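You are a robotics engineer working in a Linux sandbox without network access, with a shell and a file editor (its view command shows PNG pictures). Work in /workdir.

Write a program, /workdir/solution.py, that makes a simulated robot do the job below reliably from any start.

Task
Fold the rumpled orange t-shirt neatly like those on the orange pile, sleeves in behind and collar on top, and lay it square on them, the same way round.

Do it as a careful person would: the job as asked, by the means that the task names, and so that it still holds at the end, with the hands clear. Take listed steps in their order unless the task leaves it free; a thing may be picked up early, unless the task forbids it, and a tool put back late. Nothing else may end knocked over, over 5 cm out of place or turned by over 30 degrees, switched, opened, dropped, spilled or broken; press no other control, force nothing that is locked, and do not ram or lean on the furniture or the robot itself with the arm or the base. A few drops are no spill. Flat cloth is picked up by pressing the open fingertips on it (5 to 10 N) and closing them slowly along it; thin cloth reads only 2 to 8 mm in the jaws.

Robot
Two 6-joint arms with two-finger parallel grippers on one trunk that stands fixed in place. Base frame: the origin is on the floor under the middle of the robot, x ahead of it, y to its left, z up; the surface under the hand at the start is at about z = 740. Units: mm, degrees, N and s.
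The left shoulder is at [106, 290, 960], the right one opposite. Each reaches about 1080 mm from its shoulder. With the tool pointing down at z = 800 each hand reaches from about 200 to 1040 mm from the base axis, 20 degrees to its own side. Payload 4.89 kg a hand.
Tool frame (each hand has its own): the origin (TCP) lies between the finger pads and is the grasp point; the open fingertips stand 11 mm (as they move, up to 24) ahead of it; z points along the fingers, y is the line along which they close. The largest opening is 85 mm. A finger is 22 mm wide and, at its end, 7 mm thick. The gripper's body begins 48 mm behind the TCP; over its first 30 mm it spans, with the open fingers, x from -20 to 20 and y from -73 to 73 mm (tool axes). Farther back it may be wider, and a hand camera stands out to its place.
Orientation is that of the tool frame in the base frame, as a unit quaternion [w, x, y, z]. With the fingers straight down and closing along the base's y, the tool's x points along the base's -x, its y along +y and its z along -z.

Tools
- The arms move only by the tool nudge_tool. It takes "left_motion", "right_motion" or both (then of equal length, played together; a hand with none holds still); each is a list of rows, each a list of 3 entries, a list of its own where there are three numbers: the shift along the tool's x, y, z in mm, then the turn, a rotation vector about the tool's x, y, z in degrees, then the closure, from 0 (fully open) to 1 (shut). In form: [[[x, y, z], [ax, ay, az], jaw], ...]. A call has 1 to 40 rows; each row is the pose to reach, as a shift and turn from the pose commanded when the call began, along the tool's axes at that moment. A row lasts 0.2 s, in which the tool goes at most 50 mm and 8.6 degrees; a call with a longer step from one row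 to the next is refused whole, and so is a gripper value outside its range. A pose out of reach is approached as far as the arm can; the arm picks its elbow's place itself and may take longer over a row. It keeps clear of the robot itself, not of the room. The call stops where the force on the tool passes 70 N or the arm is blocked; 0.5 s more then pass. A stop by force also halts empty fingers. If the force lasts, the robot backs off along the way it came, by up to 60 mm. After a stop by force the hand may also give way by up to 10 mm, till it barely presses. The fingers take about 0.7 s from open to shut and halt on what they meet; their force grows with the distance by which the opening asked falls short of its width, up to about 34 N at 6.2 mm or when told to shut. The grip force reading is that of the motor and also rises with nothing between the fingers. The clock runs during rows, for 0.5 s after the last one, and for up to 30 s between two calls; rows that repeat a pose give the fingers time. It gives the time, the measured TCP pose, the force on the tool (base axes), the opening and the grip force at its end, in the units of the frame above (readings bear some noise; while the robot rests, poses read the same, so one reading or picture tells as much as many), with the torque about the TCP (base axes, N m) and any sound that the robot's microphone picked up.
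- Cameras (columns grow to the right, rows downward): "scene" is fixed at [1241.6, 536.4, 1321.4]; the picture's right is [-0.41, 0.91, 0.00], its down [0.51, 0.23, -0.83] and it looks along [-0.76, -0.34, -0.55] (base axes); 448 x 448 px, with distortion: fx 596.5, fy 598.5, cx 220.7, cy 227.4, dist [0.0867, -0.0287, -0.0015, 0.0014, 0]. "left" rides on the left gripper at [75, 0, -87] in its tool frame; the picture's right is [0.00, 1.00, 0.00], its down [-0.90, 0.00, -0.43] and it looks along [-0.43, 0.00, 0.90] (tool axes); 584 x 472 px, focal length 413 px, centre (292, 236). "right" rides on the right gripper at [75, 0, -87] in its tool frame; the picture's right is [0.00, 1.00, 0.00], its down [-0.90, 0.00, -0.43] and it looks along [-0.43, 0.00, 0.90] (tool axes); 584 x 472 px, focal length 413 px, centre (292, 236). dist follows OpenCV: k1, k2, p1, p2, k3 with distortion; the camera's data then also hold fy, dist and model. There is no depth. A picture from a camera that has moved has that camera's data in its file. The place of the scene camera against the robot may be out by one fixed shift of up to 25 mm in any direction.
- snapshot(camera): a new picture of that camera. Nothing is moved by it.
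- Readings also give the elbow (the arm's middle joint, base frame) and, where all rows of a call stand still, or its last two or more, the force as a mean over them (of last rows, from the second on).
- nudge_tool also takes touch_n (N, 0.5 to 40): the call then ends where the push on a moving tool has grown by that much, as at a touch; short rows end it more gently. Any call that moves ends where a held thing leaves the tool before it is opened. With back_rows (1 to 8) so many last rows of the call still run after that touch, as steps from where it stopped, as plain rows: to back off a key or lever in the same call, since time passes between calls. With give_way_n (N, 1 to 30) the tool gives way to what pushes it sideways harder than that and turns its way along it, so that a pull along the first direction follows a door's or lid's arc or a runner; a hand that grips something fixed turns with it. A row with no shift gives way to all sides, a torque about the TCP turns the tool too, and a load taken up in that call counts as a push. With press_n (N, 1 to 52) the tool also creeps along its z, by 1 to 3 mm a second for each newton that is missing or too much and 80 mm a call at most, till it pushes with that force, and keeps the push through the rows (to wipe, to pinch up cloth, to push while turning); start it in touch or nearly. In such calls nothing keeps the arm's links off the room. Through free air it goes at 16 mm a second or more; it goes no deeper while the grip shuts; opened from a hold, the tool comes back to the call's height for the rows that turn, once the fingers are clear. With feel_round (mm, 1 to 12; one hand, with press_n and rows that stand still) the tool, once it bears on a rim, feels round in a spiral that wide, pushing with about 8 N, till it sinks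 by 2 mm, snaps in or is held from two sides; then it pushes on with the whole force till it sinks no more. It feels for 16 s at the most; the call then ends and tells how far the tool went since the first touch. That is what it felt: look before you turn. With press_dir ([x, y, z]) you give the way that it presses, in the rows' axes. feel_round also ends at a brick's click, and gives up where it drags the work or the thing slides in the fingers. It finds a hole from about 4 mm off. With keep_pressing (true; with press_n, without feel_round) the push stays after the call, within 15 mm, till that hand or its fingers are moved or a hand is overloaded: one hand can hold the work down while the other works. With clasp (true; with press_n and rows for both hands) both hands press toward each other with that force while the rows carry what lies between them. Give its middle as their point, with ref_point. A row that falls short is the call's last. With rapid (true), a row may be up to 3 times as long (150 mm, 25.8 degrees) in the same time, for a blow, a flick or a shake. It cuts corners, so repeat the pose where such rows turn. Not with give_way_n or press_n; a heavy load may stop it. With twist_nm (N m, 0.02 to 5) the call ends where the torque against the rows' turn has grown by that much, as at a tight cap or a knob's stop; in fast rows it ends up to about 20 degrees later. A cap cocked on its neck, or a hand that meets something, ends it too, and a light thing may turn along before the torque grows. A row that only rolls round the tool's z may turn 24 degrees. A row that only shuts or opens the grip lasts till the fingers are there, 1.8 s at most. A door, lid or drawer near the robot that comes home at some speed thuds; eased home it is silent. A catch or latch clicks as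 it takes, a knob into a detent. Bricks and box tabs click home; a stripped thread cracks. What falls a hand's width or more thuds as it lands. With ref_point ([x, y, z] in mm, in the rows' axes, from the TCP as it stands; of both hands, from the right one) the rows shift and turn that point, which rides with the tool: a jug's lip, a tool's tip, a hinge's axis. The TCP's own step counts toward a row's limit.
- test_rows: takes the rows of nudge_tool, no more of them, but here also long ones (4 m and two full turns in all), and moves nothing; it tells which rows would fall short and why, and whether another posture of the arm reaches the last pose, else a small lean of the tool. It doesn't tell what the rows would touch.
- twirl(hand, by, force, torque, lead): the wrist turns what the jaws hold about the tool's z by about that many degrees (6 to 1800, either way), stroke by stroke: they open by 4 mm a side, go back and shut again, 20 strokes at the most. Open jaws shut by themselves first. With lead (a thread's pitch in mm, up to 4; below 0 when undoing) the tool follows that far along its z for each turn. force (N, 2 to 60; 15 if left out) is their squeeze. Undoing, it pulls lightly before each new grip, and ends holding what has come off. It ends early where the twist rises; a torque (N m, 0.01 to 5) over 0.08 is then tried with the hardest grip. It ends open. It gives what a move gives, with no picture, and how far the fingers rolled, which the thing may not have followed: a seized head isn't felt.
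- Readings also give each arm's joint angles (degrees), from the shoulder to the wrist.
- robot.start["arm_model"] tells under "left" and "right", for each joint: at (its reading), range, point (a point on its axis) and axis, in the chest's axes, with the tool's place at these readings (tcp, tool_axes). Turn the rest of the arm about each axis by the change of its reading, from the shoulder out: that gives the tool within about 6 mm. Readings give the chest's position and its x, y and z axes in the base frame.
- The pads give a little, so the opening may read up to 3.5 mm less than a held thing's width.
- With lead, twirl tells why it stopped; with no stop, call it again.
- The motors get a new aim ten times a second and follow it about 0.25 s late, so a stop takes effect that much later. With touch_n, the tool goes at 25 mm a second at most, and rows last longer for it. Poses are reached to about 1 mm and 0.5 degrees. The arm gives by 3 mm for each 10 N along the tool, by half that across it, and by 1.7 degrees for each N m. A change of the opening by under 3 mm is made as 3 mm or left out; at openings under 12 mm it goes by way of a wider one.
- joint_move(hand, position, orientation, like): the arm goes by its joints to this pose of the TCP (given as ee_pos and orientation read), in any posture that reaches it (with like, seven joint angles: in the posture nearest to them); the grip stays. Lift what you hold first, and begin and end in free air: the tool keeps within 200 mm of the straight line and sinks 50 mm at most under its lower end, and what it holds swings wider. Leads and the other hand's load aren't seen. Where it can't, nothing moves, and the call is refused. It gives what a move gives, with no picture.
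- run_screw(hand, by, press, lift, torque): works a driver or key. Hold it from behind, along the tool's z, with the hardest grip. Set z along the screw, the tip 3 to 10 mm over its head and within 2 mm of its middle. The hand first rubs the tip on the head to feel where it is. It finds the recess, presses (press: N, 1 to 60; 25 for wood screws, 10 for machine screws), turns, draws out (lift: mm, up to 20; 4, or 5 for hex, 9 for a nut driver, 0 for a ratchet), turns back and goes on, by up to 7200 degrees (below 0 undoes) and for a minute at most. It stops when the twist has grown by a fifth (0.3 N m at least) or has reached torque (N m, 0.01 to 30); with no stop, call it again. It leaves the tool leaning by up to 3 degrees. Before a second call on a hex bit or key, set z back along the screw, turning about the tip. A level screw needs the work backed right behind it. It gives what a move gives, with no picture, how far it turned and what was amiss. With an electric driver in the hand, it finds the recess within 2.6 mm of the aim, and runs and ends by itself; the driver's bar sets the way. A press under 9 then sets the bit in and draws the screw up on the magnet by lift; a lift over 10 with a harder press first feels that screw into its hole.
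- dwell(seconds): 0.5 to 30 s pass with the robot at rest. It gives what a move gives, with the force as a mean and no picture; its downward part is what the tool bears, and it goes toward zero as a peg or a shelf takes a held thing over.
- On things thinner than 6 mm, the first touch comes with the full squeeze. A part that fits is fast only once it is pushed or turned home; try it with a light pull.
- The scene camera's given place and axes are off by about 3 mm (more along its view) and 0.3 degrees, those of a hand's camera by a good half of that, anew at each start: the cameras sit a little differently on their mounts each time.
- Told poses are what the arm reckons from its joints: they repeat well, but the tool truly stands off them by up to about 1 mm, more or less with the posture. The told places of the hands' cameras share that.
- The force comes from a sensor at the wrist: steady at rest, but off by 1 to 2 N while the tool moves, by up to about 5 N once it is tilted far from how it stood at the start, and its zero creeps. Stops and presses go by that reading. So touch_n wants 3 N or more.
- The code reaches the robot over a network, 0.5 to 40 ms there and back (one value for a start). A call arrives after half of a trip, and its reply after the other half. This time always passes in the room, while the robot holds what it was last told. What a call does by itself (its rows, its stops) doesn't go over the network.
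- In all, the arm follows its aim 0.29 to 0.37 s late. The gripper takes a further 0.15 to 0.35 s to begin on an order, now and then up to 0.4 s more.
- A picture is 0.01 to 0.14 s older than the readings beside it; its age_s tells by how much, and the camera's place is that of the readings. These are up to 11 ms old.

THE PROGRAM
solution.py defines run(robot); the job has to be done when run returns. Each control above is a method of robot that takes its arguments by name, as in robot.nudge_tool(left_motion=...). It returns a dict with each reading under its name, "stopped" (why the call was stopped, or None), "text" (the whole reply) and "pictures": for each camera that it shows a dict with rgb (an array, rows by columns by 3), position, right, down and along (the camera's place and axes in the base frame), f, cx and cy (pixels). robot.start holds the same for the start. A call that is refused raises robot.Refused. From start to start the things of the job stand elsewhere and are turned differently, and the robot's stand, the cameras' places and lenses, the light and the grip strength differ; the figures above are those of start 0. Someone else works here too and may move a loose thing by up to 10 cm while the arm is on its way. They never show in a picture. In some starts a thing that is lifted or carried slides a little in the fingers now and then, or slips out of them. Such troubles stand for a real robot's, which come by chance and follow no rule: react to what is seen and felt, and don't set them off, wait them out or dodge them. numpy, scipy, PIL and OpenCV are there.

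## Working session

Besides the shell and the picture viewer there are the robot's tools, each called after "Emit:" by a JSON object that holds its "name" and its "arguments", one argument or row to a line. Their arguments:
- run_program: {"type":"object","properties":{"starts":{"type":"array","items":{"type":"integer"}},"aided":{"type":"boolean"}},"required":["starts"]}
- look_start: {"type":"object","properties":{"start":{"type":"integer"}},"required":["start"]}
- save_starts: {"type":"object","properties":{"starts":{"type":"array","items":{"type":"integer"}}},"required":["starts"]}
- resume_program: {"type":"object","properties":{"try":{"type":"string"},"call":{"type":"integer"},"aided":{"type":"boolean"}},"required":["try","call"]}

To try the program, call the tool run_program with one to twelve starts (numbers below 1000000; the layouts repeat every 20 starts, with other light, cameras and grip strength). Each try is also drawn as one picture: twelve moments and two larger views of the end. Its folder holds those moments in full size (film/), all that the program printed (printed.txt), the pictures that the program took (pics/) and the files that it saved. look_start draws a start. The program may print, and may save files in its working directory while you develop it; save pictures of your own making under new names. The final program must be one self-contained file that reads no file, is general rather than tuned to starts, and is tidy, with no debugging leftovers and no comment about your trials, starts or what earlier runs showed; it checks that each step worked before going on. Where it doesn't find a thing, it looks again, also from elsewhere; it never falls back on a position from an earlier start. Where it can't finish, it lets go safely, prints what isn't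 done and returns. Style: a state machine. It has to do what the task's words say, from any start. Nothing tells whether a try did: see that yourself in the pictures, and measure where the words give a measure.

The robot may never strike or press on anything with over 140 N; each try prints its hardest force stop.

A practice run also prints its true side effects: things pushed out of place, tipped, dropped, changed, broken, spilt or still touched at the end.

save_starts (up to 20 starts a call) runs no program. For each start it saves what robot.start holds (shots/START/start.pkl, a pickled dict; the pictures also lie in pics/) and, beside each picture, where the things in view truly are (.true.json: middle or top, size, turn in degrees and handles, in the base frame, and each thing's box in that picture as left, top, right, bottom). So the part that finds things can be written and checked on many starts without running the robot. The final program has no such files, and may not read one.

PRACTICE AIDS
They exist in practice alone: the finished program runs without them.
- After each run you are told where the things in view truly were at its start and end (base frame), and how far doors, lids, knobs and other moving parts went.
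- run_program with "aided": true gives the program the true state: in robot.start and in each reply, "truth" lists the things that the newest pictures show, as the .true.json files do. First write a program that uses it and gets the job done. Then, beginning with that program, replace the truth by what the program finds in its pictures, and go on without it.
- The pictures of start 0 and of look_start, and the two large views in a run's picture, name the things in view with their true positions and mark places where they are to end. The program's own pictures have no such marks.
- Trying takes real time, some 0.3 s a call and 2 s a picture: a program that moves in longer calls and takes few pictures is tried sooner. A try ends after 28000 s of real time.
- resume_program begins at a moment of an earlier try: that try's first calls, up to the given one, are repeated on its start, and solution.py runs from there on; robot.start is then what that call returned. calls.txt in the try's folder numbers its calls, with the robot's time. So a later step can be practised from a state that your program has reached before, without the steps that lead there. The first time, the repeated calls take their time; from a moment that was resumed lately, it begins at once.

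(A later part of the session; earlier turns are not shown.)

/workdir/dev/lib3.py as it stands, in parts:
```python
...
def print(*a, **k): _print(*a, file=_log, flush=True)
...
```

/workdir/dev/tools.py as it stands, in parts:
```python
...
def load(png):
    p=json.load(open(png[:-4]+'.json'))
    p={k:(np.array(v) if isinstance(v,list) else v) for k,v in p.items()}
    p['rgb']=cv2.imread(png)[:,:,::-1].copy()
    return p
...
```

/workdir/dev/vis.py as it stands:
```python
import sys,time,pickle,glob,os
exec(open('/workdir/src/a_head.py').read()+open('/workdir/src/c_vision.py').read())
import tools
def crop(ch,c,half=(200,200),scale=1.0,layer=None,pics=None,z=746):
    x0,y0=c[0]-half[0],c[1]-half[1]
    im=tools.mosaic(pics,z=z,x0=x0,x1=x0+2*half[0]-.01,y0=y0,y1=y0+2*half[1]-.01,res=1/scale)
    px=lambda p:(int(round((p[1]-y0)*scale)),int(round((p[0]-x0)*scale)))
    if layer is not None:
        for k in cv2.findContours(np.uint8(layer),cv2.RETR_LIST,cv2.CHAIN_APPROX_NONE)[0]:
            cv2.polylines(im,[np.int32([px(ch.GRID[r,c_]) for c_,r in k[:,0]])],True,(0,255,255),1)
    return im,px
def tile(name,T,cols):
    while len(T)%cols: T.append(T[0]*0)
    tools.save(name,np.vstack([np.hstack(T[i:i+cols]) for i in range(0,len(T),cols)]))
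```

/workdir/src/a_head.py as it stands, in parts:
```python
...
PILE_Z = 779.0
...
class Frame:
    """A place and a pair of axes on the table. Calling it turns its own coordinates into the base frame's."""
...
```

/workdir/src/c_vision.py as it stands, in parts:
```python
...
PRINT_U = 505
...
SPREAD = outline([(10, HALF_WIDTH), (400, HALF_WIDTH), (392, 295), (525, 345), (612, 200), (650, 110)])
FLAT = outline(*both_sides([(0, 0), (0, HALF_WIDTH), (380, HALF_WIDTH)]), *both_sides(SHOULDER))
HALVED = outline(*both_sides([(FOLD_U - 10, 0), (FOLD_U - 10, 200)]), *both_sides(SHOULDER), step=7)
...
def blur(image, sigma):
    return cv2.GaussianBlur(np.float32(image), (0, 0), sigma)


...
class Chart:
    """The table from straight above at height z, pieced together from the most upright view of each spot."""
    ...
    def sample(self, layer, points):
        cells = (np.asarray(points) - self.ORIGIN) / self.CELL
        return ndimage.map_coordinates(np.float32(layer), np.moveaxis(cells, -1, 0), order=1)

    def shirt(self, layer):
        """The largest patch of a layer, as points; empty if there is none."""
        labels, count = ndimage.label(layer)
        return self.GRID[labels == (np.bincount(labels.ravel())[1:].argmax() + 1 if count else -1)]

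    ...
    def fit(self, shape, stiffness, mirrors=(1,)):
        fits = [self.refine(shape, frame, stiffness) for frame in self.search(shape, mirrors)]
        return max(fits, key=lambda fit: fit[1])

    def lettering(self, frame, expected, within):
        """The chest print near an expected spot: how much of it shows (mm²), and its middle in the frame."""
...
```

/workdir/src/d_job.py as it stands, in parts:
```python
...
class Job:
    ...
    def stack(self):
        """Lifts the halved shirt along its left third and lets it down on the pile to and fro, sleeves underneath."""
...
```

```bash
head -c 29000 /workdir/src/d_job.py
```

```text
# ---------------------------------------------------------------------------------------------- finding room

class Laying:
    """One way of letting the shirt down, in a frame of its own.

    The hands pass the (offset from `ends` along `across`, height) pairs of `path`, and draw off by `away`.
    The shirt then covers `shape`, of which `corners` must be on the table, and is next pinched at `then`.
    `upright` weighs how much it matters that the hands can point straight down there.
    """

    def __init__(self, headings, ends, across, path, corners, shape, then, upright=1, away=0):
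        self.headings, self.across, self.path, self.away = headings, np.array(across), path, away
        self.ends = {hand: np.array(end, float) for hand, end in ends.items()}
        self.corners = np.array(corners, float)
        rim = outline([*shape, shape[0]], step=70)[0]
        self.shape = np.vstack([rim, (rim[::3] + rim.mean(0)) / 2])
        self.reach = {hand: [(*then[hand], 0, upright)] if hand in then else [] for hand in {*ends, *then}}
        for hand, end in self.ends.items():
            self.reach[hand] += [(*(end + offset * self.across), height, 1) for offset, height in path]

    def waypoints(self, frame, hand):
        return [to(frame(self.ends[hand] + offset * self.across), TABLE_Z + height) for offset, height in self.path]

    def bar_poses(self, frame):
        left, right = self.ends["left"], self.ends["right"]
        middle, angle = (left + right) / 2, bearing(frame(left) - frame(right))
        return [(frame(middle + offset * self.across), angle, TABLE_Z + height) for offset, height in self.path]


# Where the hands pinch the shirt, in its own coordinates.
SEAM_HOLD = {"left": (15, 222), "right": (568, 229)}
WAIST_HOLD = {"left": (FOLD_U, 218), "right": (FOLD_U, -218)}
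SIDE_HOLD = {"left": (FOLD_U + 5, 136), "right": (604, 135)}
# Where the fingers come down on the folded shirt and where they stroke to, about the pile's middle.
PATS = [((-128, -70), (-140, -86)), ((-158, -80), (-160, -84)), ((-30, -75), (-30, -78)),
        ((-132, 85), (-132, 88)), ((-10, 85), (-10, 88)), ((92, 88), (100, 100))]
# Where one finger holds it while the other irons its corner outward.
IRONING = [(-72, -90), (-90, -112)]

STRIP = [(-40, -140), (-40, 140), (540, 140), (540, -140)]
UPPER_PART = [(400, 260), (525, 345), (690, 90), (690, -90), (525, -345), (400, -260)]
DROPPING = {hand: Laying([90 * SIDE[hand]], {hand: (0, 0)}, (1, 0), [(60, 720), (420, 40)],
                         corners=STRIP, shape=STRIP, then={"left": (0, 0)}) for hand in HANDS}
TRAILING = Laying([90], {"left": (0, 0)}, (1, 0), [(20, 790), (200, 660), (710, 136), (770, 120)],
                  corners=STRIP, shape=STRIP, then={"right": (40, -50)})
SPREADING = {overhang: Laying(range(-15, 16, 5), {"left": (0, 360), "right": (0, -360)}, (1, 0),
                              [(460, 506), (460, 426), (280, 196), (100, 46), (0, 12)],
                              corners=[(0, 360), (470, 90), (400, -230), (120 if overhang else 10, -370)],
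                              shape=[(0, 360), (470, 90), (400, -230), (250, -370), (0, -370)],
                              then={"left": (-15, 340), "right": (410, -5)}) for overhang in (True, False)}
FLATTENING = {side: Laying(range(-90, -64, 5), {"left": (15, 0), "right": (568, 0)}, (0, side),
                           [(-253, 640), (-273, 540), (127, 100), (227, 12)],
                           corners=[(0, -237), (0, 237), (620, 237), (620, -200)],
                           shape=[(0, -237), (0, 237), *UPPER_PART], then=WAIST_HOLD) for side in (1, -1)}
HALVING = Laying((-65, -70, -75, -80), WAIST_HOLD, (1, 0),
                 [(440, 430), (450, 355), (380, 305), (160, 80), (90, 30), (0, 14)],
                 corners=[(FOLD_U, -150), (FOLD_U, 237), (690, 237), (690, -200)],
                 shape=[(FOLD_U, -237), (FOLD_U, 237), *UPPER_PART],
                 then={"left": SIDE_HOLD["left"], "right": np.add(SIDE_HOLD["right"], (0, 20))}, upright=10, away=-20)
STACKING = Laying([0], {"left": (-166, 0), "right": (110, 0)}, (0, 1),
                  [(offset, PILE_Z - TABLE_Z + height) for offset, height in
                   [(70, 530), (65, 480), (-143, 284), (-85, 252), (53, 117), (112, 15)]],
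                  corners=CORNERS * (PILE_HALF - 20), shape=CORNERS * PILE_HALF, then={}, away=20)


class Bench:
    """The table top and the pile on it. Weighs places by what hangs over, lies near the pile or is hard to reach."""

    DEPTH = 850
    NEAREST_X = 335
    OUT_OF_REACH = 2500
    SLIDING = 600

    def __init__(self, edges, pile):
        self.near, self.left, self.right = edges
        self.pile = pile

    @classmethod
    def strain(cls, hand, xy, height=0):
        z = np.broadcast_to(TABLE_Z + height, xy.shape[:-1])
        _, tilt, spare = posture(hand, np.concatenate([xy, z[..., None]], -1))
        return (3 * np.maximum(0, 40 - spare) ** 2 + 10 * np.maximum(0, cls.NEAREST_X - xy[..., 0]) ** 2
                + (height < 30) * (12 * tilt + 0.3 * tilt ** 2))

    def within_reach(self, hand, spot):
        return spot[0] > self.near + 4 and self.strain(hand, spot) < self.OUT_OF_REACH

    def cost(self, laying, origins, heading, pile=None):
        def placed(points):
            return origins[:, None] + Frame.at((0, 0), heading)(points)

        x, y = np.moveaxis(placed(laying.corners), -1, 0)
        room = np.min([x - self.near, self.near + self.DEPTH - x, self.left - y, y - self.right], 0).min(1)
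        cost = np.maximum(0, 20 - room) ** 2 + 0.3 * np.maximum(0, 80 - room)
        if pile is not None:
            gap = (np.abs(pile.local(placed(laying.shape))) - PILE_HALF).max(-1).min(1)
            cost += np.maximum(0, 50 - gap) ** 2 + 0.5 * np.maximum(0, 110 - gap)
        for hand, points in laying.reach.items():
            points = np.array(points)
            cost += self.strain(hand, placed(points[:, :2]), points[:, 2]) @ points[:, 3]
            cost += 0.05 * np.linalg.norm(placed(points[:1, :2])[:, 0] - FOOT[:2] * [1, SIDE[hand]], axis=1)
        return cost

    @staticmethod
    def crowding(laying, frame):
        """What it costs to keep the arms apart along a laying."""
        if len(laying.ends) < 2:
            return 0
        cost = 0
        for offset, height in [*laying.path, np.add(laying.path[-1], (laying.away, Arms.DRAW_UP))]:
            spots = {hand: frame(end + offset * laying.across) for hand, end in laying.ends.items()}
            gaps, overstretch = try_leans({hand: np.r_[spots[hand], TABLE_Z + height, np.zeros(4)] for hand in HANDS})
            leaning = (0.01 if height > 160 else 0.5) * (LEAN_OPTIONS ** 2).sum(1)
            cost += (3 * np.maximum(0, 26 - gaps) ** 2 + 100 * overstretch + leaning).min()
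        return cost

    def cheapest(self, laying, frames, costs):
        """The best of some frames for a laying, crowding included, and its cost."""
        best, tried = (None, np.inf), []
        for index in np.argsort(costs):
            if costs[index] > best[1] or len(tried) > 25:
                break
            frame = frames(index)
            if all(frame.heading != old.heading or np.linalg.norm(frame.origin - old.origin) > 30 for old in tried):
                tried.append(frame)
                best = min(best, (frame, costs[index] + self.crowding(laying, frame)), key=lambda option: option[1])
        return best

    def place(self, laying, pile=None):
        """The best frame for a laying beside the pile, and its cost."""
        origins = np.mgrid[250:900:12, self.right:self.left + 400:12].reshape(2, -1).T
        costs = np.concatenate([self.cost(laying, origins, heading, pile or self.pile) for heading in laying.headings])
        count = len(origins)
        return self.cheapest(laying, lambda i: Frame.at(origins[i % count], laying.headings[i // count]), costs)

    def pile_within_reach(self):
        """Where the pile is to stand for both hands to reach over it; the pile itself if it need not be slid."""
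        slides = [(length, turn) for length in range(60, 500, 20) for turn in range(-20, 21, 10)]
        piles = [self.pile]
        piles += [self.pile.shifted(length * toward(self.pile.heading + 90 + turn)) for length, turn in slides]
        costs = self.cost(STACKING, np.array([pile.origin for pile in piles]), self.pile.heading)
        costs[1:] += [self.SLIDING + length + 3 * abs(turn) for length, turn in slides]
        return self.cheapest(STACKING, piles.__getitem__, costs)[0]

    def pile_out_of_the_way(self, home):
        """Where the pile is to stand to leave room for spreading the shirt; the pile itself if it need not be slid."""
        def cost(pile):
            slide = np.linalg.norm(pile.origin - self.pile.origin)
            stacking = self.cost(STACKING, pile.origin[None], pile.heading)[0]
            if pile in (self.pile, home):  # from there it can be slid into reach later
                stacking = min(stacking, self.SLIDING)
            return self.place(SPREADING[True], pile)[1] + stacking + slide + self.SLIDING * (slide > 0)

        aside = [self.pile.shifted(-length * self.pile.axes[1]) for length in (150, 230, 310, 390)]
        return min([self.pile, home or self.pile, *aside], key=cost)


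# ---------------------------------------------------------------------------------------------- the job

class Job:
    """The state machine. Each state does one step and returns the next state, or None when the job is done."""

    MOST_STEPS, MOST_SETBACKS = 110, 6
    PILE_SEEN = 0.72
    SHEAR = 22    # how far the fingers go before the pile follows them
    SOME_PRINT, WHOLE_PRINT = 100, 800

    def __init__(self, robot):
        self.arms = Arms(robot)
        self.middle = (self.arms.xy("left")[1] + self.arms.xy("right")[1]) / 2
        self.bench = None
        self.home = None      # where the pile stood before it was slid
        self.focus = None     # where the shirt was last laid
        self.corner = None    # where a corner of it is known to lie
        self.shirt = None     # its pose, as last seen
        self.guessed = False  # whether that pose was a guess
        self.spots = None     # where each hand is to pinch it
        self.side = 1         # 1 if that pose has its left side at positive v, -1 if its right side
        self.smooth_enough = 0.87    # the share of its outline that must fit before a flat shirt is folded
        self.stacked = False  # whether it has been laid on the pile
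        self.pictures = []

    def run(self):
        state, setbacks = self.survey, 0
        try:
            for _ in range(self.MOST_STEPS):
                try:
                    state = state()
                except Trouble as trouble:
                    print(f"{state.__name__}: {trouble}")
                    state, setbacks = self.recover, setbacks + 1
                    if setbacks > self.MOST_SETBACKS:
                        raise Impossible(trouble)
                if state is None:
                    print("The shirt lies folded on the pile.")
                    return
            raise Impossible("it did not come out neat in the tries allowed")
        except Impossible as reason:
            print(f"The shirt is not folded on the pile: {reason}.")
            self.give_up()

    # ------------------------------------------------------------------------------------------ looking

    def survey(self):
        """Photographs the whole table, and finds its edges, the shirt, and the pile unless the shirt hides it."""
        self.pictures = []
        for middle, shift in ((self.middle, 0), (self.middle - 200, 120), (self.middle + 200, 120)):
            for x, apart in ((400, 200), (660, 200), (660, 580), (400, 580)):
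                spots = {hand: (x + shift, middle + SIDE[hand] * apart) for hand in HANDS}
                self.pictures += self.arms.photograph(spots)
            pile, quality = Chart(self.pictures, PILE_Z - 4).fit(PILE, 1e5)
            if quality > self.PILE_SEEN:
                self.bench = Bench(Chart(self.pictures).table_edges(pile.origin), pile)
            if self.bench and Chart(self.pictures, pile=self.bench.pile).cloth.any():
                return self.judge
        if self.bench is None or self.focus is None:
            raise Impossible(f"the {'shirt' if self.bench else 'pile'} was not found")
        return self.fetch

    def look(self):
        """Photographs the shirt where it was laid, and the pile."""
        x, y = self.focus
        self.pictures = []
        for shift in (-190, 20):
            self.pictures += self.arms.photograph({hand: (x + shift, y + SIDE[hand] * 190) for hand in HANDS})
        return self.judge if self.find_pile(self.bench.pile) else self.survey

    def find_pile(self, expected, z=PILE_Z - 4, least=PILE_SEEN):
        """Measures the pile's pose near where it is expected. Tells whether it was there."""
        pictures = self.arms.photograph({"right": expected((-140, 0))})
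        pile, quality = Chart(pictures, z).refine(PILE, Frame.at(expected.origin, expected.heading), 1e5)
        if quality > least:
            self.bench.pile = pile
        return quality > least

    def judge(self):
        """Tells from the newest pictures how the shirt lies, and so what is to be done with it."""
        chart = Chart(self.pictures, pile=self.bench.pile)
        for shape, mirrors, least in ((HALVED, (1,), 0.8), (FLAT, (1,), 0.7), (SPREAD, (1, -1), 0.66)):
            pose, quality = chart.fit(shape, 400, mirrors)
            if quality > least:
                break
        else:  # go by a corner of the hem, unless that has just been done in vain
            pose = None if self.guessed else chart.diagonal()
        self.guessed = quality <= least
        if pose is None:
            return self.make_room

        ink, mark = chart.lettering(pose, np.array([PRINT_U, 0]), 70)
        face_up, even = ink > self.SOME_PRINT, ink > self.WHOLE_PRINT and abs(mark[1]) < 28
        if shape is HALVED:
            return self.stack if even and self.aim_at(SIDE_HOLD, pose, chart) else self.make_room
        seams = [pose]
        if shape is FLAT:
            edges = {hand: (FOLD_U, SIDE[hand] * (HALF_WIDTH + 20)) for hand in HANDS}
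            if even and quality > self.smooth_enough and self.aim_at(edges, pose, chart, margin=20):
                return self.halve
            # A shirt that lies face down is best lifted by the seam last held, an uneven one by the other.
            self.smooth_enough -= 0.015
            other_first = self.corner is not None and (pose.local(self.corner)[1] > 0) == face_up
            seams.insert(0 if other_first else 1, pose.mirrored())
        for seam in seams:
            hem = chart.corner(seam((0, HALF_WIDTH)), unit(seam((-4, 3)) - seam.origin))
            if hem is not None and self.aim_at({**SEAM_HOLD, "left": seam.local(hem)}, seam, chart):
                self.side = int(seam.mirror) * (1 if face_up else -1)
                return self.flatten
        self.corner = pose((0, HALF_WIDTH))
        return self.make_room

    def aim_at(self, hold, pose, chart, margin=7):
        """Notes where a hold lies, a margin or more inside the cloth. Tells whether both hands can get at it."""
        spots = {hand: chart.inside(pose(hold[hand]), pose((FOLD_U, 0)), margin) for hand in HANDS}
        self.shirt, self.spots = pose, spots
        if any(spot is None or not self.bench.within_reach(hand, spot) for hand, spot in spots.items()):
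            return False
        gaps, overstretch = try_leans({hand: np.r_[spots[hand], TABLE_Z, 0, 0, 0, 0] for hand in HANDS})
        return np.any((gaps > 10) & (overstretch == 0)) and abs(wrap(pose.heading + 70)) < 75

    def tips(self, hand):
        """The shirt's corners that a hand can pinch against the table, each as (spot, inward direction)."""
        return [tip for tip in Chart(self.pictures, TABLE_Z + 3, self.bench.pile).tips(self.bench.near + 6)
                if self.bench.within_reach(hand, tip[0])]

    def corner_tucked_in(self):
        """Tells whether the pile shows bare at its near right corner, where the shirt's two thickest folds meet."""
        pile = self.bench.pile
        views = ((-185, -130), (-185, -50), (-115, -90))
        pictures = [self.arms.photograph({"right": pile(view)}, height=240)[0] for view in views]
        spots = np.stack(np.mgrid[-200:-80:1.5, -140:-50:1.5], -1)
        heights = relief(pictures, pile(spots), PILE_Z + np.arange(-18, 66, 2))
        corner = (np.abs(spots - (-138, -95)) < (38, 25)).all(-1)
        return np.mean(heights[corner] < PILE_Z + 7) > 0.09

    def inspect(self):
        """Checks that the shirt lies square on the pile, print and collar up, with nothing sticking out."""
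        pile = self.bench.pile
        self.pictures = []
        for spot in ((-170, 120), (-170, -120), (60, -120), (60, 120)):
            self.pictures += self.arms.photograph({"right": pile(spot)})
        chart = Chart(self.pictures, PILE_Z + 10)
        cloth = pile.local(chart.shirt(chart.footprint))
        overhang = (np.abs(cloth) - PILE_HALF).max(initial=0)
        ink, mark = Chart(self.pictures, PILE_Z + 28).lettering(pile, np.zeros(2), 60)
        if overhang < 18 and ink > self.WHOLE_PRINT and np.abs(mark).max() < 30:
            return self.put_pile_back
        print("inspect: the shirt does not lie square on the pile")
        return self.fetch

    # ------------------------------------------------------------------------------------------ folding

    def take(self, ridge, opening, end, **wanted):
        """Pinches the shirt at the spots aimed at with both hands, which are then to turn to the bar pose `end`."""
        spots = self.spots
        centre = self.shirt(self.shirt.local(list(spots.values())).mean(0) * [1, 0])
        turn = wrap(end[1] - bearing(spots["left"] - spots["right"]))
        self.arms.pinch({hand: (spot, unit(centre - spot)) for hand, spot in spots.items()},
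                        self.shirt.heading + ridge, opening, turn, **wanted)

    def unfold(self):
        """Hangs the shirt from a corner, trails it on the table, takes its tail and spreads it along that diagonal."""
        arms = self.arms
        tips = self.tips("left")
        if not tips:
            return self.fetch
        if self.corner is not None:
            tips.sort(key=lambda tip: np.linalg.norm(tip[0] - self.corner))
        self.corner, self.guessed = None, False
        laying = SPREADING[self.focus is None]
        trail, spread = self.bench.place(TRAILING)[0], self.bench.place(laying)[0]
        arms.pinch({"left": tips[0]}, bearing(tips[0][1]), 30, full={"left": 2.8})
        hang, *down = TRAILING.waypoints(trail, "left")
        arms.go({"left": [to(z=TABLE_Z + 136), to(trail((80, 0)), TABLE_Z + 486), hang]}, 450, 1200, settle=2)
        arms.go({"left": down}, 400, 1200)

        for view in ((100, 60), (200, 140), (-20, -40)):
            tail = Chart(arms.photograph({"right": trail(view)}), pile=self.bench.pile).far_end(arms.xy("left"))
            if tail is not None:
                break
        else:
            raise Trouble("the shirt's tail was not seen")
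        arms.pinch({"right": (tail, trail.axes[0])}, trail.heading + 90, 40)

        hang, *down = laying.bar_poses(spread)
        bar = Bar(arms)
        bar.lift(hang, upright=0.35, speed=400)
        bar.pull_taut(hang, 800)
        bar.move(down, speed=350)
        self.corner = arms.xy("right")
        arms.release()
        self.focus = spread((230, 0))
        return self.look

    def flatten(self):
        """Lifts the shirt by one side seam and lays it flat, face up."""
        laying = FLATTENING[self.side]
        flat = self.bench.place(laying)[0]
        hang, *down = laying.bar_poses(flat)
        self.take(0, 32, hang)
        bar = Bar(self.arms, stretch=8)
        bar.lift(hang, speed=400, settle=1)
        bar.move(down, speed=350)
        self.corner = self.arms.xy("right")
        self.arms.release()
        self.focus = flat((FOLD_U, 0))
        return self.look

    def halve(self):
        """Lifts the shirt across its middle and lays it down with the hem behind the shoulders."""
        half = self.bench.place(HALVING, self.bench.pile_within_reach())[0]
        hang, *down = HALVING.bar_poses(half)
        self.take(90, 42, hang, full={"left": 2.8, "right": 2.8})
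        bar = Bar(self.arms, stretch=8)
        bar.lift(hang, speed=400, settle=2)
        bar.move(down, speed=300)
        self.arms.release(away=HALVING.away * half.axes[0])
        self.corner, self.focus = None, half((PRINT_U, 0))
        return self.look

    def stack(self):
        """Lifts the halved shirt along its left third and lets it down on the pile to and fro, sleeves underneath."""
        goal = self.bench.pile_within_reach()
        if goal is not self.bench.pile:
            self.drag_pile(goal)
            return self.look
        hang, *down = STACKING.bar_poses(goal)
        self.take(0, 60, hang, full={"left": 3.5, "right": 5.2})  # a wide pinch takes the hem underneath as well
        bar = Bar(self.arms, stretch=5)
        bar.lift(hang, upright=0.4, speed=350, push=700, settle=3)
        bar.move(down[:2], speed=220)
        bar.move(down[2:], speed=220)
        self.arms.release(away=STACKING.away * goal.axes[1])
        self.stacked = True
        return self.square_up

    def square_up(self):
        """Irons the thickest corner outward if it has rolled in."""
        if self.corner_tucked_in():
            pile = self.bench.pile
            for anchor in IRONING:
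                self.arms.iron(pile(anchor), -pile.axes[0], PILE_Z + 10)
            if self.corner_tucked_in():
                print("square_up: a corner of the shirt stays tucked in")
                return self.fetch
        return self.smooth

    def smooth(self):
        """Pats the folds down, and strokes the thickest corner outward."""
        arms, pile = self.arms, self.bench.pile
        above, pressed = PILE_Z + 70, PILE_Z + 15
        arms.travel({"left": arms.aside("left", pile.origin),
                     "right": to(pile(PATS[0][0]), above, yaw=pile.heading, opening=60)})
        for start, end in PATS:
            arms.go({"right": [to(z=above), to(pile(start))]})
            arms.go({"right": [to(z=pressed), to(pile(end))]}, speed=100, push=600, settle=1)
        return self.inspect

    # ------------------------------------------------------------------------------------------ moving the pile

    def make_room(self):
        """Slides the pile aside if it stands where the shirt has to be spread."""
        goal = self.bench.pile_out_of_the_way(self.home)
        if goal is self.bench.pile:
            return self.unfold
        if not self.find_pile(self.bench.pile):  # the shirt lies on it
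            return self.fetch
        self.drag_pile(goal)
        return self.survey

    def drag_pile(self, goal):
        """Slides the bare pile by pressing the fingertips on its top."""
        arms, pile = self.arms, self.bench.pile
        self.home = self.home or pile
        yaw = posture("right", [*pile.origin, PILE_Z])[0]
        arms.travel({"left": arms.aside("left", goal.origin),
                     "right": to(pile.origin, PILE_Z + 60, yaw=yaw, opening=WIDE_OPEN)})
        arms.go({"right": [to(z=PILE_Z - fingers_short(WIDE_OPEN))]}, speed=200, push=1200)
        end = goal.origin + self.SHEAR * unit(goal.origin - pile.origin)
        arms.go({"right": [to(end)]}, speed=90, push=120, press_n=10)
        self.bench.pile = goal

    def push_pile(self, axis, distance):
        """Slides the pile along one of its axes by pushing low on its side, so that the shirt on it is not touched."""
        arms, pile = self.arms, self.bench.pile
        way = np.sign(distance) * pile.axes[axis]
        contact = pile.origin - (PILE_HALF[axis] + 11) * way
        end = contact + abs(distance) * way
        yaw = bearing(way) + 180 * (way @ toward(posture("right", [*contact, TABLE_Z])[0]) < 0)
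        arms.travel({"left": arms.aside("left", np.maximum(contact, end)),
                     "right": to(contact - 45 * way, PILE_Z + 90, yaw=wrap(yaw), opening=70)})
        arms.go({"right": [to(z=TABLE_Z + 6 - fingers_short(70))]}, speed=200, push=1200)
        arms.go({"right": [to(contact), to(end)]}, speed=80, push=200)
        self.bench.pile = pile.shifted(end - contact)
        arms.go({"right": [to(end - 35 * way)]}, speed=150)

    def put_pile_back(self):
        """Pushes the pile back to where it stood, if it was slid."""
        if self.home is None:
            return None
        for _ in range(2):
            for axis in (1, 0):
                distance = self.bench.pile.local(self.home.origin)[axis]
                if abs(distance) > 15:
                    self.push_pile(axis, distance)
            self.find_pile(self.bench.pile, PILE_Z + 15, 0.4)
            if np.linalg.norm(self.bench.pile.origin - self.home.origin) < 28:
                return None
        print("The pile may not be quite back in its place.")
        return None

    # ------------------------------------------------------------------------------------------ starting over

    def fetch(self):
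        """Takes the shirt with the right hand from on or beyond the pile, to set it down where both hands reach it."""
        pile = self.bench.pile
        tips = self.tips("right")
        spot, z = (tips[0], TABLE_Z) if tips else ((pile((60, 60)), -pile.axes[1]), PILE_Z + 10)
        self.arms.pinch({"right": spot}, bearing(spot[1]), 40, z=z)
        self.stacked = False
        return self.recover

    def recover(self):
        """Sets down what is still held, and looks the table over again."""
        self.set_down()
        return self.inspect if self.stacked else self.survey

    def set_down(self):
        arms = self.arms
        arms.holding = {hand for hand in arms.holding if arms.width(hand) >= arms.EMPTY}
        if len(arms.holding) == 2:
            arms.release(hands=["right"])
        for hand in set(arms.holding):
            idle, = set(HANDS) - {hand}
            place = self.bench.place(DROPPING[hand])[0]
            hang, down = DROPPING[hand].waypoints(place, hand)
            rise = to(z=max(arms.state[hand][2], TABLE_Z + 300))
            arms.go({hand: [rise, hang], idle: [rise, arms.aside(idle, place.origin)]}, 400, 1200, settle=2)
            arms.go({hand: [down]}, 350, 1200)
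            arms.release()
            self.corner = place.origin

    def give_up(self):
        """Lets go of the shirt on the table, puts the pile back and lifts the hands clear."""
        arms = self.arms
        for step in (self.set_down, arms.release, self.put_pile_back,
                     lambda: arms.travel({hand: arms.aside(hand, (0, 0)) for hand in HANDS})):
            try:
                step()
            except Trouble as trouble:
                print(f"while clearing up: {trouble}")


def run(robot):
    Job(robot).run()
```

```bash
tail -c +29001 /workdir/src/d_job.py; cd /workdir/dev; cat hook.py free.py build.sh
```

```text
# ---- development hook
import time as _time, pickle as _pickle
_log = open("log.txt", "w"); _t0 = _time.time(); _count = dict(calls=0, holds=0, saved=0)
def _say(*a): print(*a, file=_log, flush=True)
def _truth(arms):
    return [t for t in arms.readings.get("truth", []) if "neck" in t]
class _Spy:
    def __init__(s, robot): s.robot = robot; s.start = robot.start; s.Refused = robot.Refused; s.last = dict(robot.start)
    def nudge_tool(s, **k):
        r = s.robot.nudge_tool(**k); _count["calls"] += 1; s.last.update(r)
        for key in r:
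            if "out of reach" in key or "short" in key: _say("   !", key, r[key])
        if r["stopped"]: _say("   stopped", r["stopped"])
        return r
    def snapshot(s, **k):
        r = s.robot.snapshot(**k); _count["calls"] += 1; s.last.update(r); return r
def _line(arms, tag):
    r = arms.readings
    _say(f"#{_count['calls']} [{r['clock']:.0f}s {_time.time() - _t0:.0f}r] {tag}", *[f"{h[0]}:{arms.state[h][:6].round().astype(int).tolist()} w{r[h + '_width']}" for h in HANDS])
def _wrap_state(name):
    f = getattr(Job, name)
    def g(self):
        if name in ("unfold", "flatten", "halve", "stack", "fetch"):
            _count["holds"] += 1
            if _count["holds"] > MOST_HOLDS or name in STOP_AT: _say("dev stop at", name); raise SystemExit
        try: nxt = f(self)
        except Trouble as e: _line(self.arms, f"{name} TROUBLE {e}"); raise
        _line(self.arms, f"{name} -> {nxt and nxt.__name__}")
        if name in ("judge", "inspect"):
            truth = self.arms.robot.last.get("truth", []); _count["saved"] += 1
            _pickle.dump((self.pictures, truth, (self.bench.pile.origin, self.bench.pile.axes)), open(f"look{_count['saved']}_{name}.pkl", "wb"))
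            _say("   pile", self.bench.pile.origin.round(), round(self.bench.pile.heading, 1), [(t["centre"][:2], t["yaw"] + 90) for t in truth if "yaw" in t])
            if name == "judge" and nxt.__name__ != "make_room": _say("   frame", self.shirt.origin.round(), round(self.shirt.heading), np.linalg.norm(self.shirt.axes, axis=1).round(2), self.side)
            for t in truth:
                if "neck" in t:
                    F = self.bench.pile if name == "inspect" else self.shirt
                    _say("   truth", *[F.local(np.array(t[k])[..., :2]).round().astype(int).tolist() for k in ("centre", "own_corners", "neck", "corners")], t["lies_open"], t["top_z"])
        return nxt
    g.__name__ = name; setattr(Job, name, g)
for _n in ("survey", "look", "judge", "inspect", "unfold", "flatten", "halve", "stack", "square_up", "smooth", "make_room", "put_pile_back", "fetch", "recover"): _wrap_state(_n)
def _wrap_arm(cls, name):
    f = getattr(cls, name)
    def g(self, *a, **k):
        r = f(self, *a, **k); _line(getattr(self, "arms", self), f"  {name} {round(self.length) if cls is Bar else ''}"); return r
    setattr(cls, name, g)
for _c, _n in ((Arms, "pinch"), (Arms, "release"), (Bar, "lift"), (Bar, "pull_taut"), (Job, "drag_pile"), (Job, "push_pile")): _wrap_arm(_c, _n)
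_refine, _fit, _lettering = Chart.refine, Chart.fit, Chart.lettering
def _fit_(self, shape, *a):
    f, q = _fit(self, shape, *a); _say("     fit", {id(PILE): "pile", id(FLAT): "flat", id(HALVED): "halved", id(SPREAD): "spread"}[id(shape)], round(q, 2)); return f, q
def _lettering_(self, *a):
    r = _lettering(self, *a); _say("     print", r[0], r[1].round()); return r
Chart.fit, Chart.lettering = _fit_, _lettering_
_find = Job.find_pile
def _find_(self, *a):
    r = _find(self, *a); _say("     find_pile", r, self.bench.pile.origin.round(), round(self.bench.pile.heading, 1)); return r
Job.find_pile = _find_
MOST_HOLDS, STOP_AT = 6, ("fetch",)
def run(robot):
    job = Job(_Spy(robot))
    try: job.run()
    except SystemExit: job.put_pile_back() if not job.arms.holding else None
    print("sim", job.arms.readings["clock"], "real", round(_time.time() - _t0))
_relief = relief
def relief(pictures, xy, levels):
    h = _relief(pictures, xy, levels); _count["close"] = _count.get("close", 0) + 1
    pile = _count["job"].bench.pile; spots = pile.local(xy); corner = (np.abs(spots - (-138, -95)) < (38, 25)).all(-1)
    _say("     tuck", round(np.mean(h[corner] < PILE_Z + 7), 2))
    _pickle.dump((pictures, _count["job"].arms.robot.last.get("truth", []), (pile.origin, pile.axes)), open(f"close_{_count['close']}.pkl", "wb"))
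    return h
_init = Job.__init__
def _init_(self, robot): _count["job"] = self; _init(self, robot)
Job.__init__ = _init_
_wrap_arm(Arms, "iron")
MOST_HOLDS, STOP_AT = 12, ()
cd /workdir/src; cat a_head.py b_arms.py c_vision.py d_job.py > ../solution.py
for f in "$@"; do cat /workdir/dev/$f >> ../solution.py; done
python3 -m py_compile ../solution.py
```

View /workdir/pics/l.png

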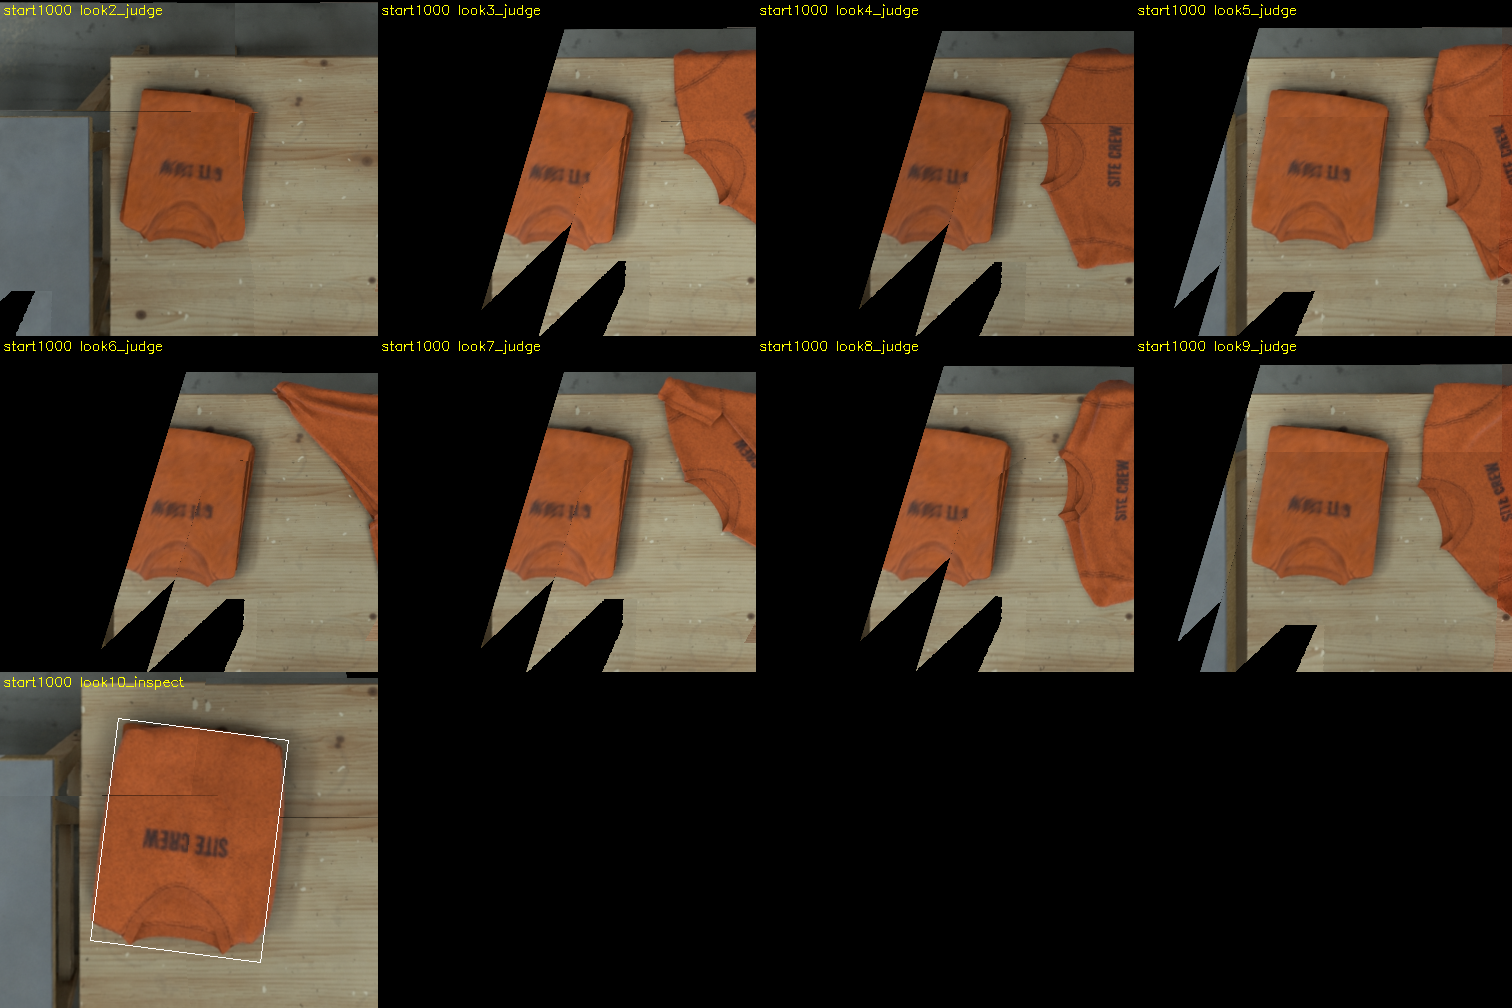

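```bash
cd /workdir/dev; cat looks.py | head -30; ls /workdir/runs | tail -30; cat > t17.py <<'EOF'
import sys, glob, pickle, numpy as np, cv2
src = "".join(open(f"/workdir/src/{n}.py").read() for n in ("a_head","b_arms","c_vision","d_job"))
exec(src)
from multiprocessing import Pool
def one(f):
    pics, truth, (o, a) = pickle.load(open(f, "rb"))
    pile = Frame(o, a)
    if "inspect" in f:
        chart = Chart(pics, PILE_Z + 28); pose = pile; exp = np.zeros(2); within = 60; name = "insp"; q = 1
    else:
        chart = Chart(pics, pile=pile)
        for name, shape, mirrors, least in (("halv", HALVED, (1,), 0.8), ("flat", FLAT, (1,), 0.7), ("spre", SPREAD, (1, -1), 0.66)):
            pose, q = chart.fit(shape, 400, mirrors)
            if q > least: break
        else: return None
        exp = np.array([PRINT_U, 0]); within = 70
    half = np.array([30, 100])
    spots = exp + np.stack(np.mgrid[[slice(-r, r + 1, 2.0) for r in half + within]], -1)
    inside = chart.sample(ndimage.binary_erosion(chart.cloth, iterations=4), pose(spots)) > 0.9
    red = chart.sample(chart.redness, pose(spots))
    if not inside.any(): return None
    med = np.median(red[inside])
    out = []
    for th in (0.08, 0.1, 0.12, 0.14, 0.18):
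        ink = inside & (red < med - th)
        density = cv2.blur(np.float32(ink), (81, 21), borderType=cv2.BORDER_CONSTANT)
        peak = spots[np.unravel_index(density.argmax(), density.shape)]
        out.append(int((ink & (np.abs(spots - peak) < half).all(-1)).sum() * 4))
    return f[14:], name, round(q, 2), round(float(med), 2), out, round(float(np.percentile(med - red[inside], 99.5)),2), chart.lettering(pose, exp, within)
fs = sorted(glob.glob("/workdir/runs/035_start*/look*.pkl"))
with Pool(4) as p:
    for r in p.map(one, fs):
        if r: print(*r)
EOF
nproc; time python3 t17.py
```

```text
exec(open('/workdir/dev/vis.py').read())
def looks(name,runs,pick=None,cols=4,scale=.42,half=(400,450)):
    T=[]
    for r in runs:
        fs=sorted(glob.glob(f'/workdir/runs/{r}/look*_*.pkl'),key=lambda f:int(f.split('look')[-1].split('_')[0]))
        for f in (pick(fs) if pick else fs):
            pics,tr,pile=pickle.load(open(f,'rb')); sh=[t for t in tr if 'neck' in t]
            c=np.array(sh[0]['centre'][:2]) if sh else pile[0]
            ins='inspect' in f
            im,px=crop(None,pile[0] if ins else c,(half[0]*.7,half[1]*.7) if ins else half,scale/.7 if ins else scale,None,pics,z=795 if ins else 746)
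            if ins: cv2.polylines(im,[np.int32([px(p) for p in Frame(*pile)(CORNERS*PILE_HALF)])],True,(255,255,255),1)
            for t in sh:
                for i,q in enumerate(t['own_corners']+[t['neck']]): cv2.putText(im,str(i),tuple(np.add(px(q),(-4,4)).tolist()),0,.45,(0,255,255),1)
            cv2.putText(im,r[4:]+' '+os.path.basename(f)[:-4],(3,14),0,.45,(255,255,0)); T.append(cv2.resize(im,(int(2*half[1]*scale),int(2*half[0]*scale))))
    tile(name,T,cols)
if __name__=='__main__': looks(sys.argv[1],sys.argv[2:],lambda fs:fs[1:])
034_start218
034_start229
034_start234
034_start235
035_start1000
035_start1001
035_start1002
035_start1003
035_start1005
035_start1007
035_start1010
035_start1013
035_start1014
035_start1016
035_start1018
035_start1019
036_start1002
037_start1002
038_start1016
039_start1002
040_start1016
041_start1002
042_start1002
043_start1016
044_start1002
045_start1016
046_start1002
047_start1016
048_start1002
049_start1016
2
035_start1000/look10_inspect.pkl insp 1 0.65 [3472, 2980, 2640, 2276, 1320] 0.26 (2276.0, array([ 4.67838313, -5.        ]))
035_start1000/look3_judge.pkl spre 0.94 0.65 [3528, 3124, 2716, 2368, 1480] 0.26 (2368.0, array([501.81756757,  -7.        ]))
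035_start1000/look4_judge.pkl flat 0.96 0.66 [3572, 3176, 2800, 2404, 1564] 0.27 (2404.0, array([498.96006656,   0.        ]))
035_start1000/look5_judge.pkl halv 0.9 0.66 [1684, 1312, 908, 664, 344] 0.18 (664.0, array([494.73493976,  -5.        ]))
035_start1000/look6_judge.pkl spre 0.78 0.76 [132, 124, 12, 0, 0] 0.02 (0, array([505,   0]))
035_start1000/look7_judge.pkl spre 0.8 0.65 [2856, 2400, 2028, 1716, 1060] 0.24 (1716.0, array([514.75757576, -11.        ]))
035_start1000/look8_judge.pkl flat 0.91 0.66 [3500, 3084, 2700, 2348, 1528] 0.27 (2348.0, array([517.99488927,   7.        ]))
035_start1000/look9_judge.pkl halv 0.99 0.66 [2232, 1864, 1528, 1348, 884] 0.25 (1348.0, array([504.8041543, -15.6      ]))
035_start1001/look2_judge.pkl spre 0.9 0.73 [3608, 3196, 2744, 2408, 1588] 0.26 (2408.0, array([512.8538206, -11.       ]))
035_start1001/look3_judge.pkl flat 0.96 0.73 [3520, 3148, 2744, 2432, 1568] 0.27 (2432.0, array([498.81578947,  -0.86      ]))
035_start1001/look4_judge.pkl halv 0.94 0.74 [3236, 2708, 2260, 1780, 1024] 0.26 (1780.0, array([496.52808989,   7.12      ]))
035_start1001/look5_inspect.pkl insp 1 0.72 [3368, 3032, 2704, 2348, 1604] 0.29 (2348.0, array([-9.92163543,  0.        ]))
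035_start1002/look2_judge.pkl spre 0.87 0.69 [900, 616, 392, 240, 48] 0.14 (240.0, array([497.83333333,  57.18      ]))
035_start1002/look3_judge.pkl flat 0.75 0.68 [3684, 3032, 2556, 2036, 1012] 0.24 (2036.0, array([496.03339882,  12.        ]))
035_start1002/look4_judge.pkl flat 0.97 0.68 [3444, 2908, 2392, 1996, 1036] 0.24 (1996.0, array([504.43887776, -10.        ]))
035_start1002/look5_judge.pkl halv 0.95 0.68 [3652, 3168, 2716, 2264, 1356] 0.25 (2264.0, array([501.75618375,  -4.        ]))
035_start1002/look6_judge.pkl halv 0.95 0.68 [3656, 3184, 2668, 2264, 1360] 0.25 (2264.0, array([501.61484099,  -4.        ]))
035_start1002/look7_inspect.pkl insp 1 0.68 [3104, 2720, 2344, 1972, 1164] 0.26 (1972.0, array([ 8.19878296, -3.        ]))
035_start1003/look2_judge.pkl spre 0.93 0.71 [3204, 2664, 2180, 1612, 816] 0.22 (1612.0, array([502.11166253,  -6.        ]))
035_start1003/look3_judge.pkl flat 0.95 0.71 [3440, 2952, 2500, 1928, 1120] 0.24 (1928.0, array([497.47302905,   2.        ]))
035_start1003/look4_judge.pkl halv 0.86 0.7 [3540, 3104, 2576, 2084, 1236] 0.25 (2084.0, array([491.33397313,   7.        ]))
035_start1003/look5_judge.pkl halv 0.85 0.7 [3560, 3016, 2584, 2060, 1164] 0.24 (2060.0, array([491.33398058,   6.        ]))
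035_start1003/look6_inspect.pkl insp 1 0.71 [3236, 2812, 2272, 1816, 984] 0.25 (1816.0, array([-10.65198238,   1.        ]))
035_start1005/look2_judge.pkl spre 0.97 0.66 [3488, 3004, 2600, 2224, 1324] 0.26 (2224.0, array([496.71223022, -12.        ]))
035_start1005/look3_judge.pkl flat 0.88 0.66 [3872, 3368, 2948, 2584, 1596] 0.27 (2584.0, array([509.86687307,   9.        ]))
035_start1005/look4_judge.pkl halv 0.85 0.66 [3484, 3008, 2548, 2092, 1164] 0.24 (2092.0, array([493.42829828,   4.        ]))
035_start1005/look5_inspect.pkl insp 1 0.66 [3424, 3104, 2724, 2324, 1620] 0.29 (2324.0, array([-12.2444062,  -8.       ]))
035_start1007/look2_judge.pkl spre 0.94 0.68 [3396, 2896, 2520, 2160, 1292] 0.24 (2160.0, array([508.56296296,  -4.        ]))
035_start1007/look3_judge.pkl flat 0.87 0.69 [3820, 3296, 2876, 2420, 1548] 0.27 (2420.0, array([505.38677686,  -0.92      ]))
035_start1007/look4_judge.pkl halv 0.92 0.67 [3700, 3212, 2748, 2296, 1420] 0.25 (2296.0, array([495.51567944,   7.        ]))
035_start1007/look5_inspect.pkl insp 1 0.68 [3456, 3092, 2728, 2296, 1464] 0.27 (2296.0, array([-4.70731707, -6.54      ]))
035_start1010/look2_judge.pkl spre 0.91 0.69 [3540, 3096, 2724, 2320, 1488] 0.26 (2320.0, array([497.77931034,  -4.        ]))
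035_start1010/look3_judge.pkl flat 0.95 0.69 [3676, 3208, 2832, 2480, 1684] 0.27 (2480.0, array([495.90645161,   7.        ]))
035_start1010/look4_judge.pkl halv 0.87 0.7 [3340, 2884, 2380, 1928, 1020] 0.24 (1928.0, array([494.04979253,   3.38      ]))
035_start1010/look5_inspect.pkl insp 1 0.69 [3596, 3132, 2784, 2468, 1592] 0.28 (2468.0, array([-9.46191248, -4.32      ]))
035_start1013/look2_judge.pkl spre 0.97 0.65 [3460, 2984, 2584, 2180, 1368] 0.26 (2180.0, array([505.06972477,  -5.        ]))
035_start1013/look3_judge.pkl flat 0.9 0.65 [3568, 3180, 2720, 2232, 1432] 0.26 (2232.0, array([497.53046595,  10.        ]))
035_start1013/look4_judge.pkl halv 0.88 0.67 [3160, 2652, 2132, 1640, 780] 0.23 (1640.0, array([493.98536585,   4.        ]))
035_start1013/look5_inspect.pkl insp 1 0.65 [3432, 2968, 2580, 2208, 1444] 0.28 (2208.0, array([-8.69202899, -4.        ]))
035_start1014/look2_judge.pkl spre 0.96 0.69 [3664, 3204, 2808, 2368, 1488] 0.26 (2368.0, array([507.33445946,  -8.18      ]))
035_start1014/look3_judge.pkl flat 0.84 0.69 [3748, 3344, 2832, 2356, 1492] 0.27 (2356.0, array([498.67741935,   7.        ]))
035_start1014/look4_judge.pkl flat 0.99 0.69 [3772, 3268, 2832, 2404, 1544] 0.26 (2404.0, array([498.68718802,  -3.        ]))
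035_start1014/look5_judge.pkl halv 0.97 0.69 [3928, 3364, 2976, 2448, 1568] 0.26 (2448.0, array([494.66339869,   8.        ]))
035_start1014/look6_judge.pkl halv 0.97 0.68 [3920, 3424, 2932, 2492, 1524] 0.26 (2492.0, array([494.56340289,   6.44      ]))
035_start1014/look7_inspect.pkl insp 1 0.69 [3700, 3248, 2896, 2504, 1644] 0.29 (2504.0, array([-7.14057508,  1.        ]))
035_start1016/look2_judge.pkl spre 0.94 0.67 [3180, 2660, 2160, 1636, 744] 0.21 (1636.0, array([500.22738386,  -7.        ]))
035_start1016/look3_judge.pkl flat 0.83 0.67 [3420, 2900, 2392, 1800, 940] 0.23 (1800.0, array([498.11555556,  17.        ]))
035_start1016/look4_judge.pkl flat 0.97 0.67 [3340, 2744, 2292, 1728, 896] 0.23 (1728.0, array([505.15277778,   2.        ]))
035_start1016/look5_judge.pkl halv 0.95 0.67 [3200, 2636, 2104, 1616, 888] 0.23 (1616.0, array([493.49009901,   6.        ]))
035_start1016/look6_judge.pkl halv 0.95 0.67 [3308, 2772, 2220, 1672, 932] 0.23 (1672.0, array([493.39712919,   6.        ]))
035_start1016/look7_inspect.pkl insp 1 0.67 [3124, 2676, 2288, 1848, 1108] 0.25 (1848.0, array([-0.35497835,  2.        ]))
035_start1018/look2_judge.pkl spre 0.98 0.66 [3324, 2912, 2476, 2024, 1184] 0.25 (2024.0, array([505.60869565, -11.        ]))
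035_start1018/look3_judge.pkl flat 0.98 0.67 [3436, 3032, 2612, 2156, 1364] 0.26 (2156.0, array([500.53988868,   1.        ]))
035_start1018/look4_judge.pkl halv 0.9 0.66 [3816, 3220, 2752, 2252, 1252] 0.25 (2252.0, array([492.88632327,   5.24      ]))
035_start1018/look5_inspect.pkl insp 1 0.67 [3300, 2896, 2512, 2104, 1340] 0.26 (2104.0, array([-2.66920152, -2.        ]))
035_start1019/look2_judge.pkl spre 0.97 0.62 [3388, 2940, 2548, 2040, 1184] 0.24 (2040.0, array([495.74901961,  -3.        ]))
035_start1019/look3_judge.pkl flat 0.89 0.62 [3412, 2980, 2488, 2048, 1336] 0.25 (2048.0, array([508.4453125,  11.       ]))
035_start1019/look4_judge.pkl halv 0.97 0.63 [2656, 2116, 1720, 1320, 696] 0.22 (1320.0, array([497.53333333,   2.        ]))
035_start1019/look5_inspect.pkl insp 1 0.62 [3192, 2784, 2420, 2036, 1228] 0.27 (2036.0, array([ -3.70137525, -10.        ]))
real	0m42.260s
user	1m20.799s
sys	0m1.796s
```

```bash
cd /workdir/dev; cat > t18.py <<'EOF'
import sys, glob, pickle, numpy as np, cv2
src = "".join(open(f"/workdir/src/{n}.py").read() for n in ("a_head","b_arms","c_vision","d_job"))
exec(src)
rows=[]
for f in ("035_start1000/look5_judge.pkl","035_start1000/look9_judge.pkl","035_start1019/look4_judge.pkl","035_start1002/look2_judge.pkl"):
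    pics, truth, (o, a) = pickle.load(open("/workdir/runs/"+f, "rb"))
    chart = Chart(pics, pile=Frame(o,a))
    c = chart.shirt(chart.cloth).mean(0)
    g = c + np.stack(np.mgrid[-300:300:2, -300:300:2], -1)
    r = chart.sample(chart.redness, g)
    im = cv2.applyColorMap(np.uint8(np.clip((r-0.35)/0.45,0,1)*255), cv2.COLORMAP_VIRIDIS)
    rows.append(np.hstack([im]+[cv2.resize(p["rgb"][...,::-1], (371,300)) for p in pics[:4]]))
cv2.imwrite("/workdir/pics/t.png", np.vstack(rows))
EOF
python3 t18.py
```

```text
(no output)
```

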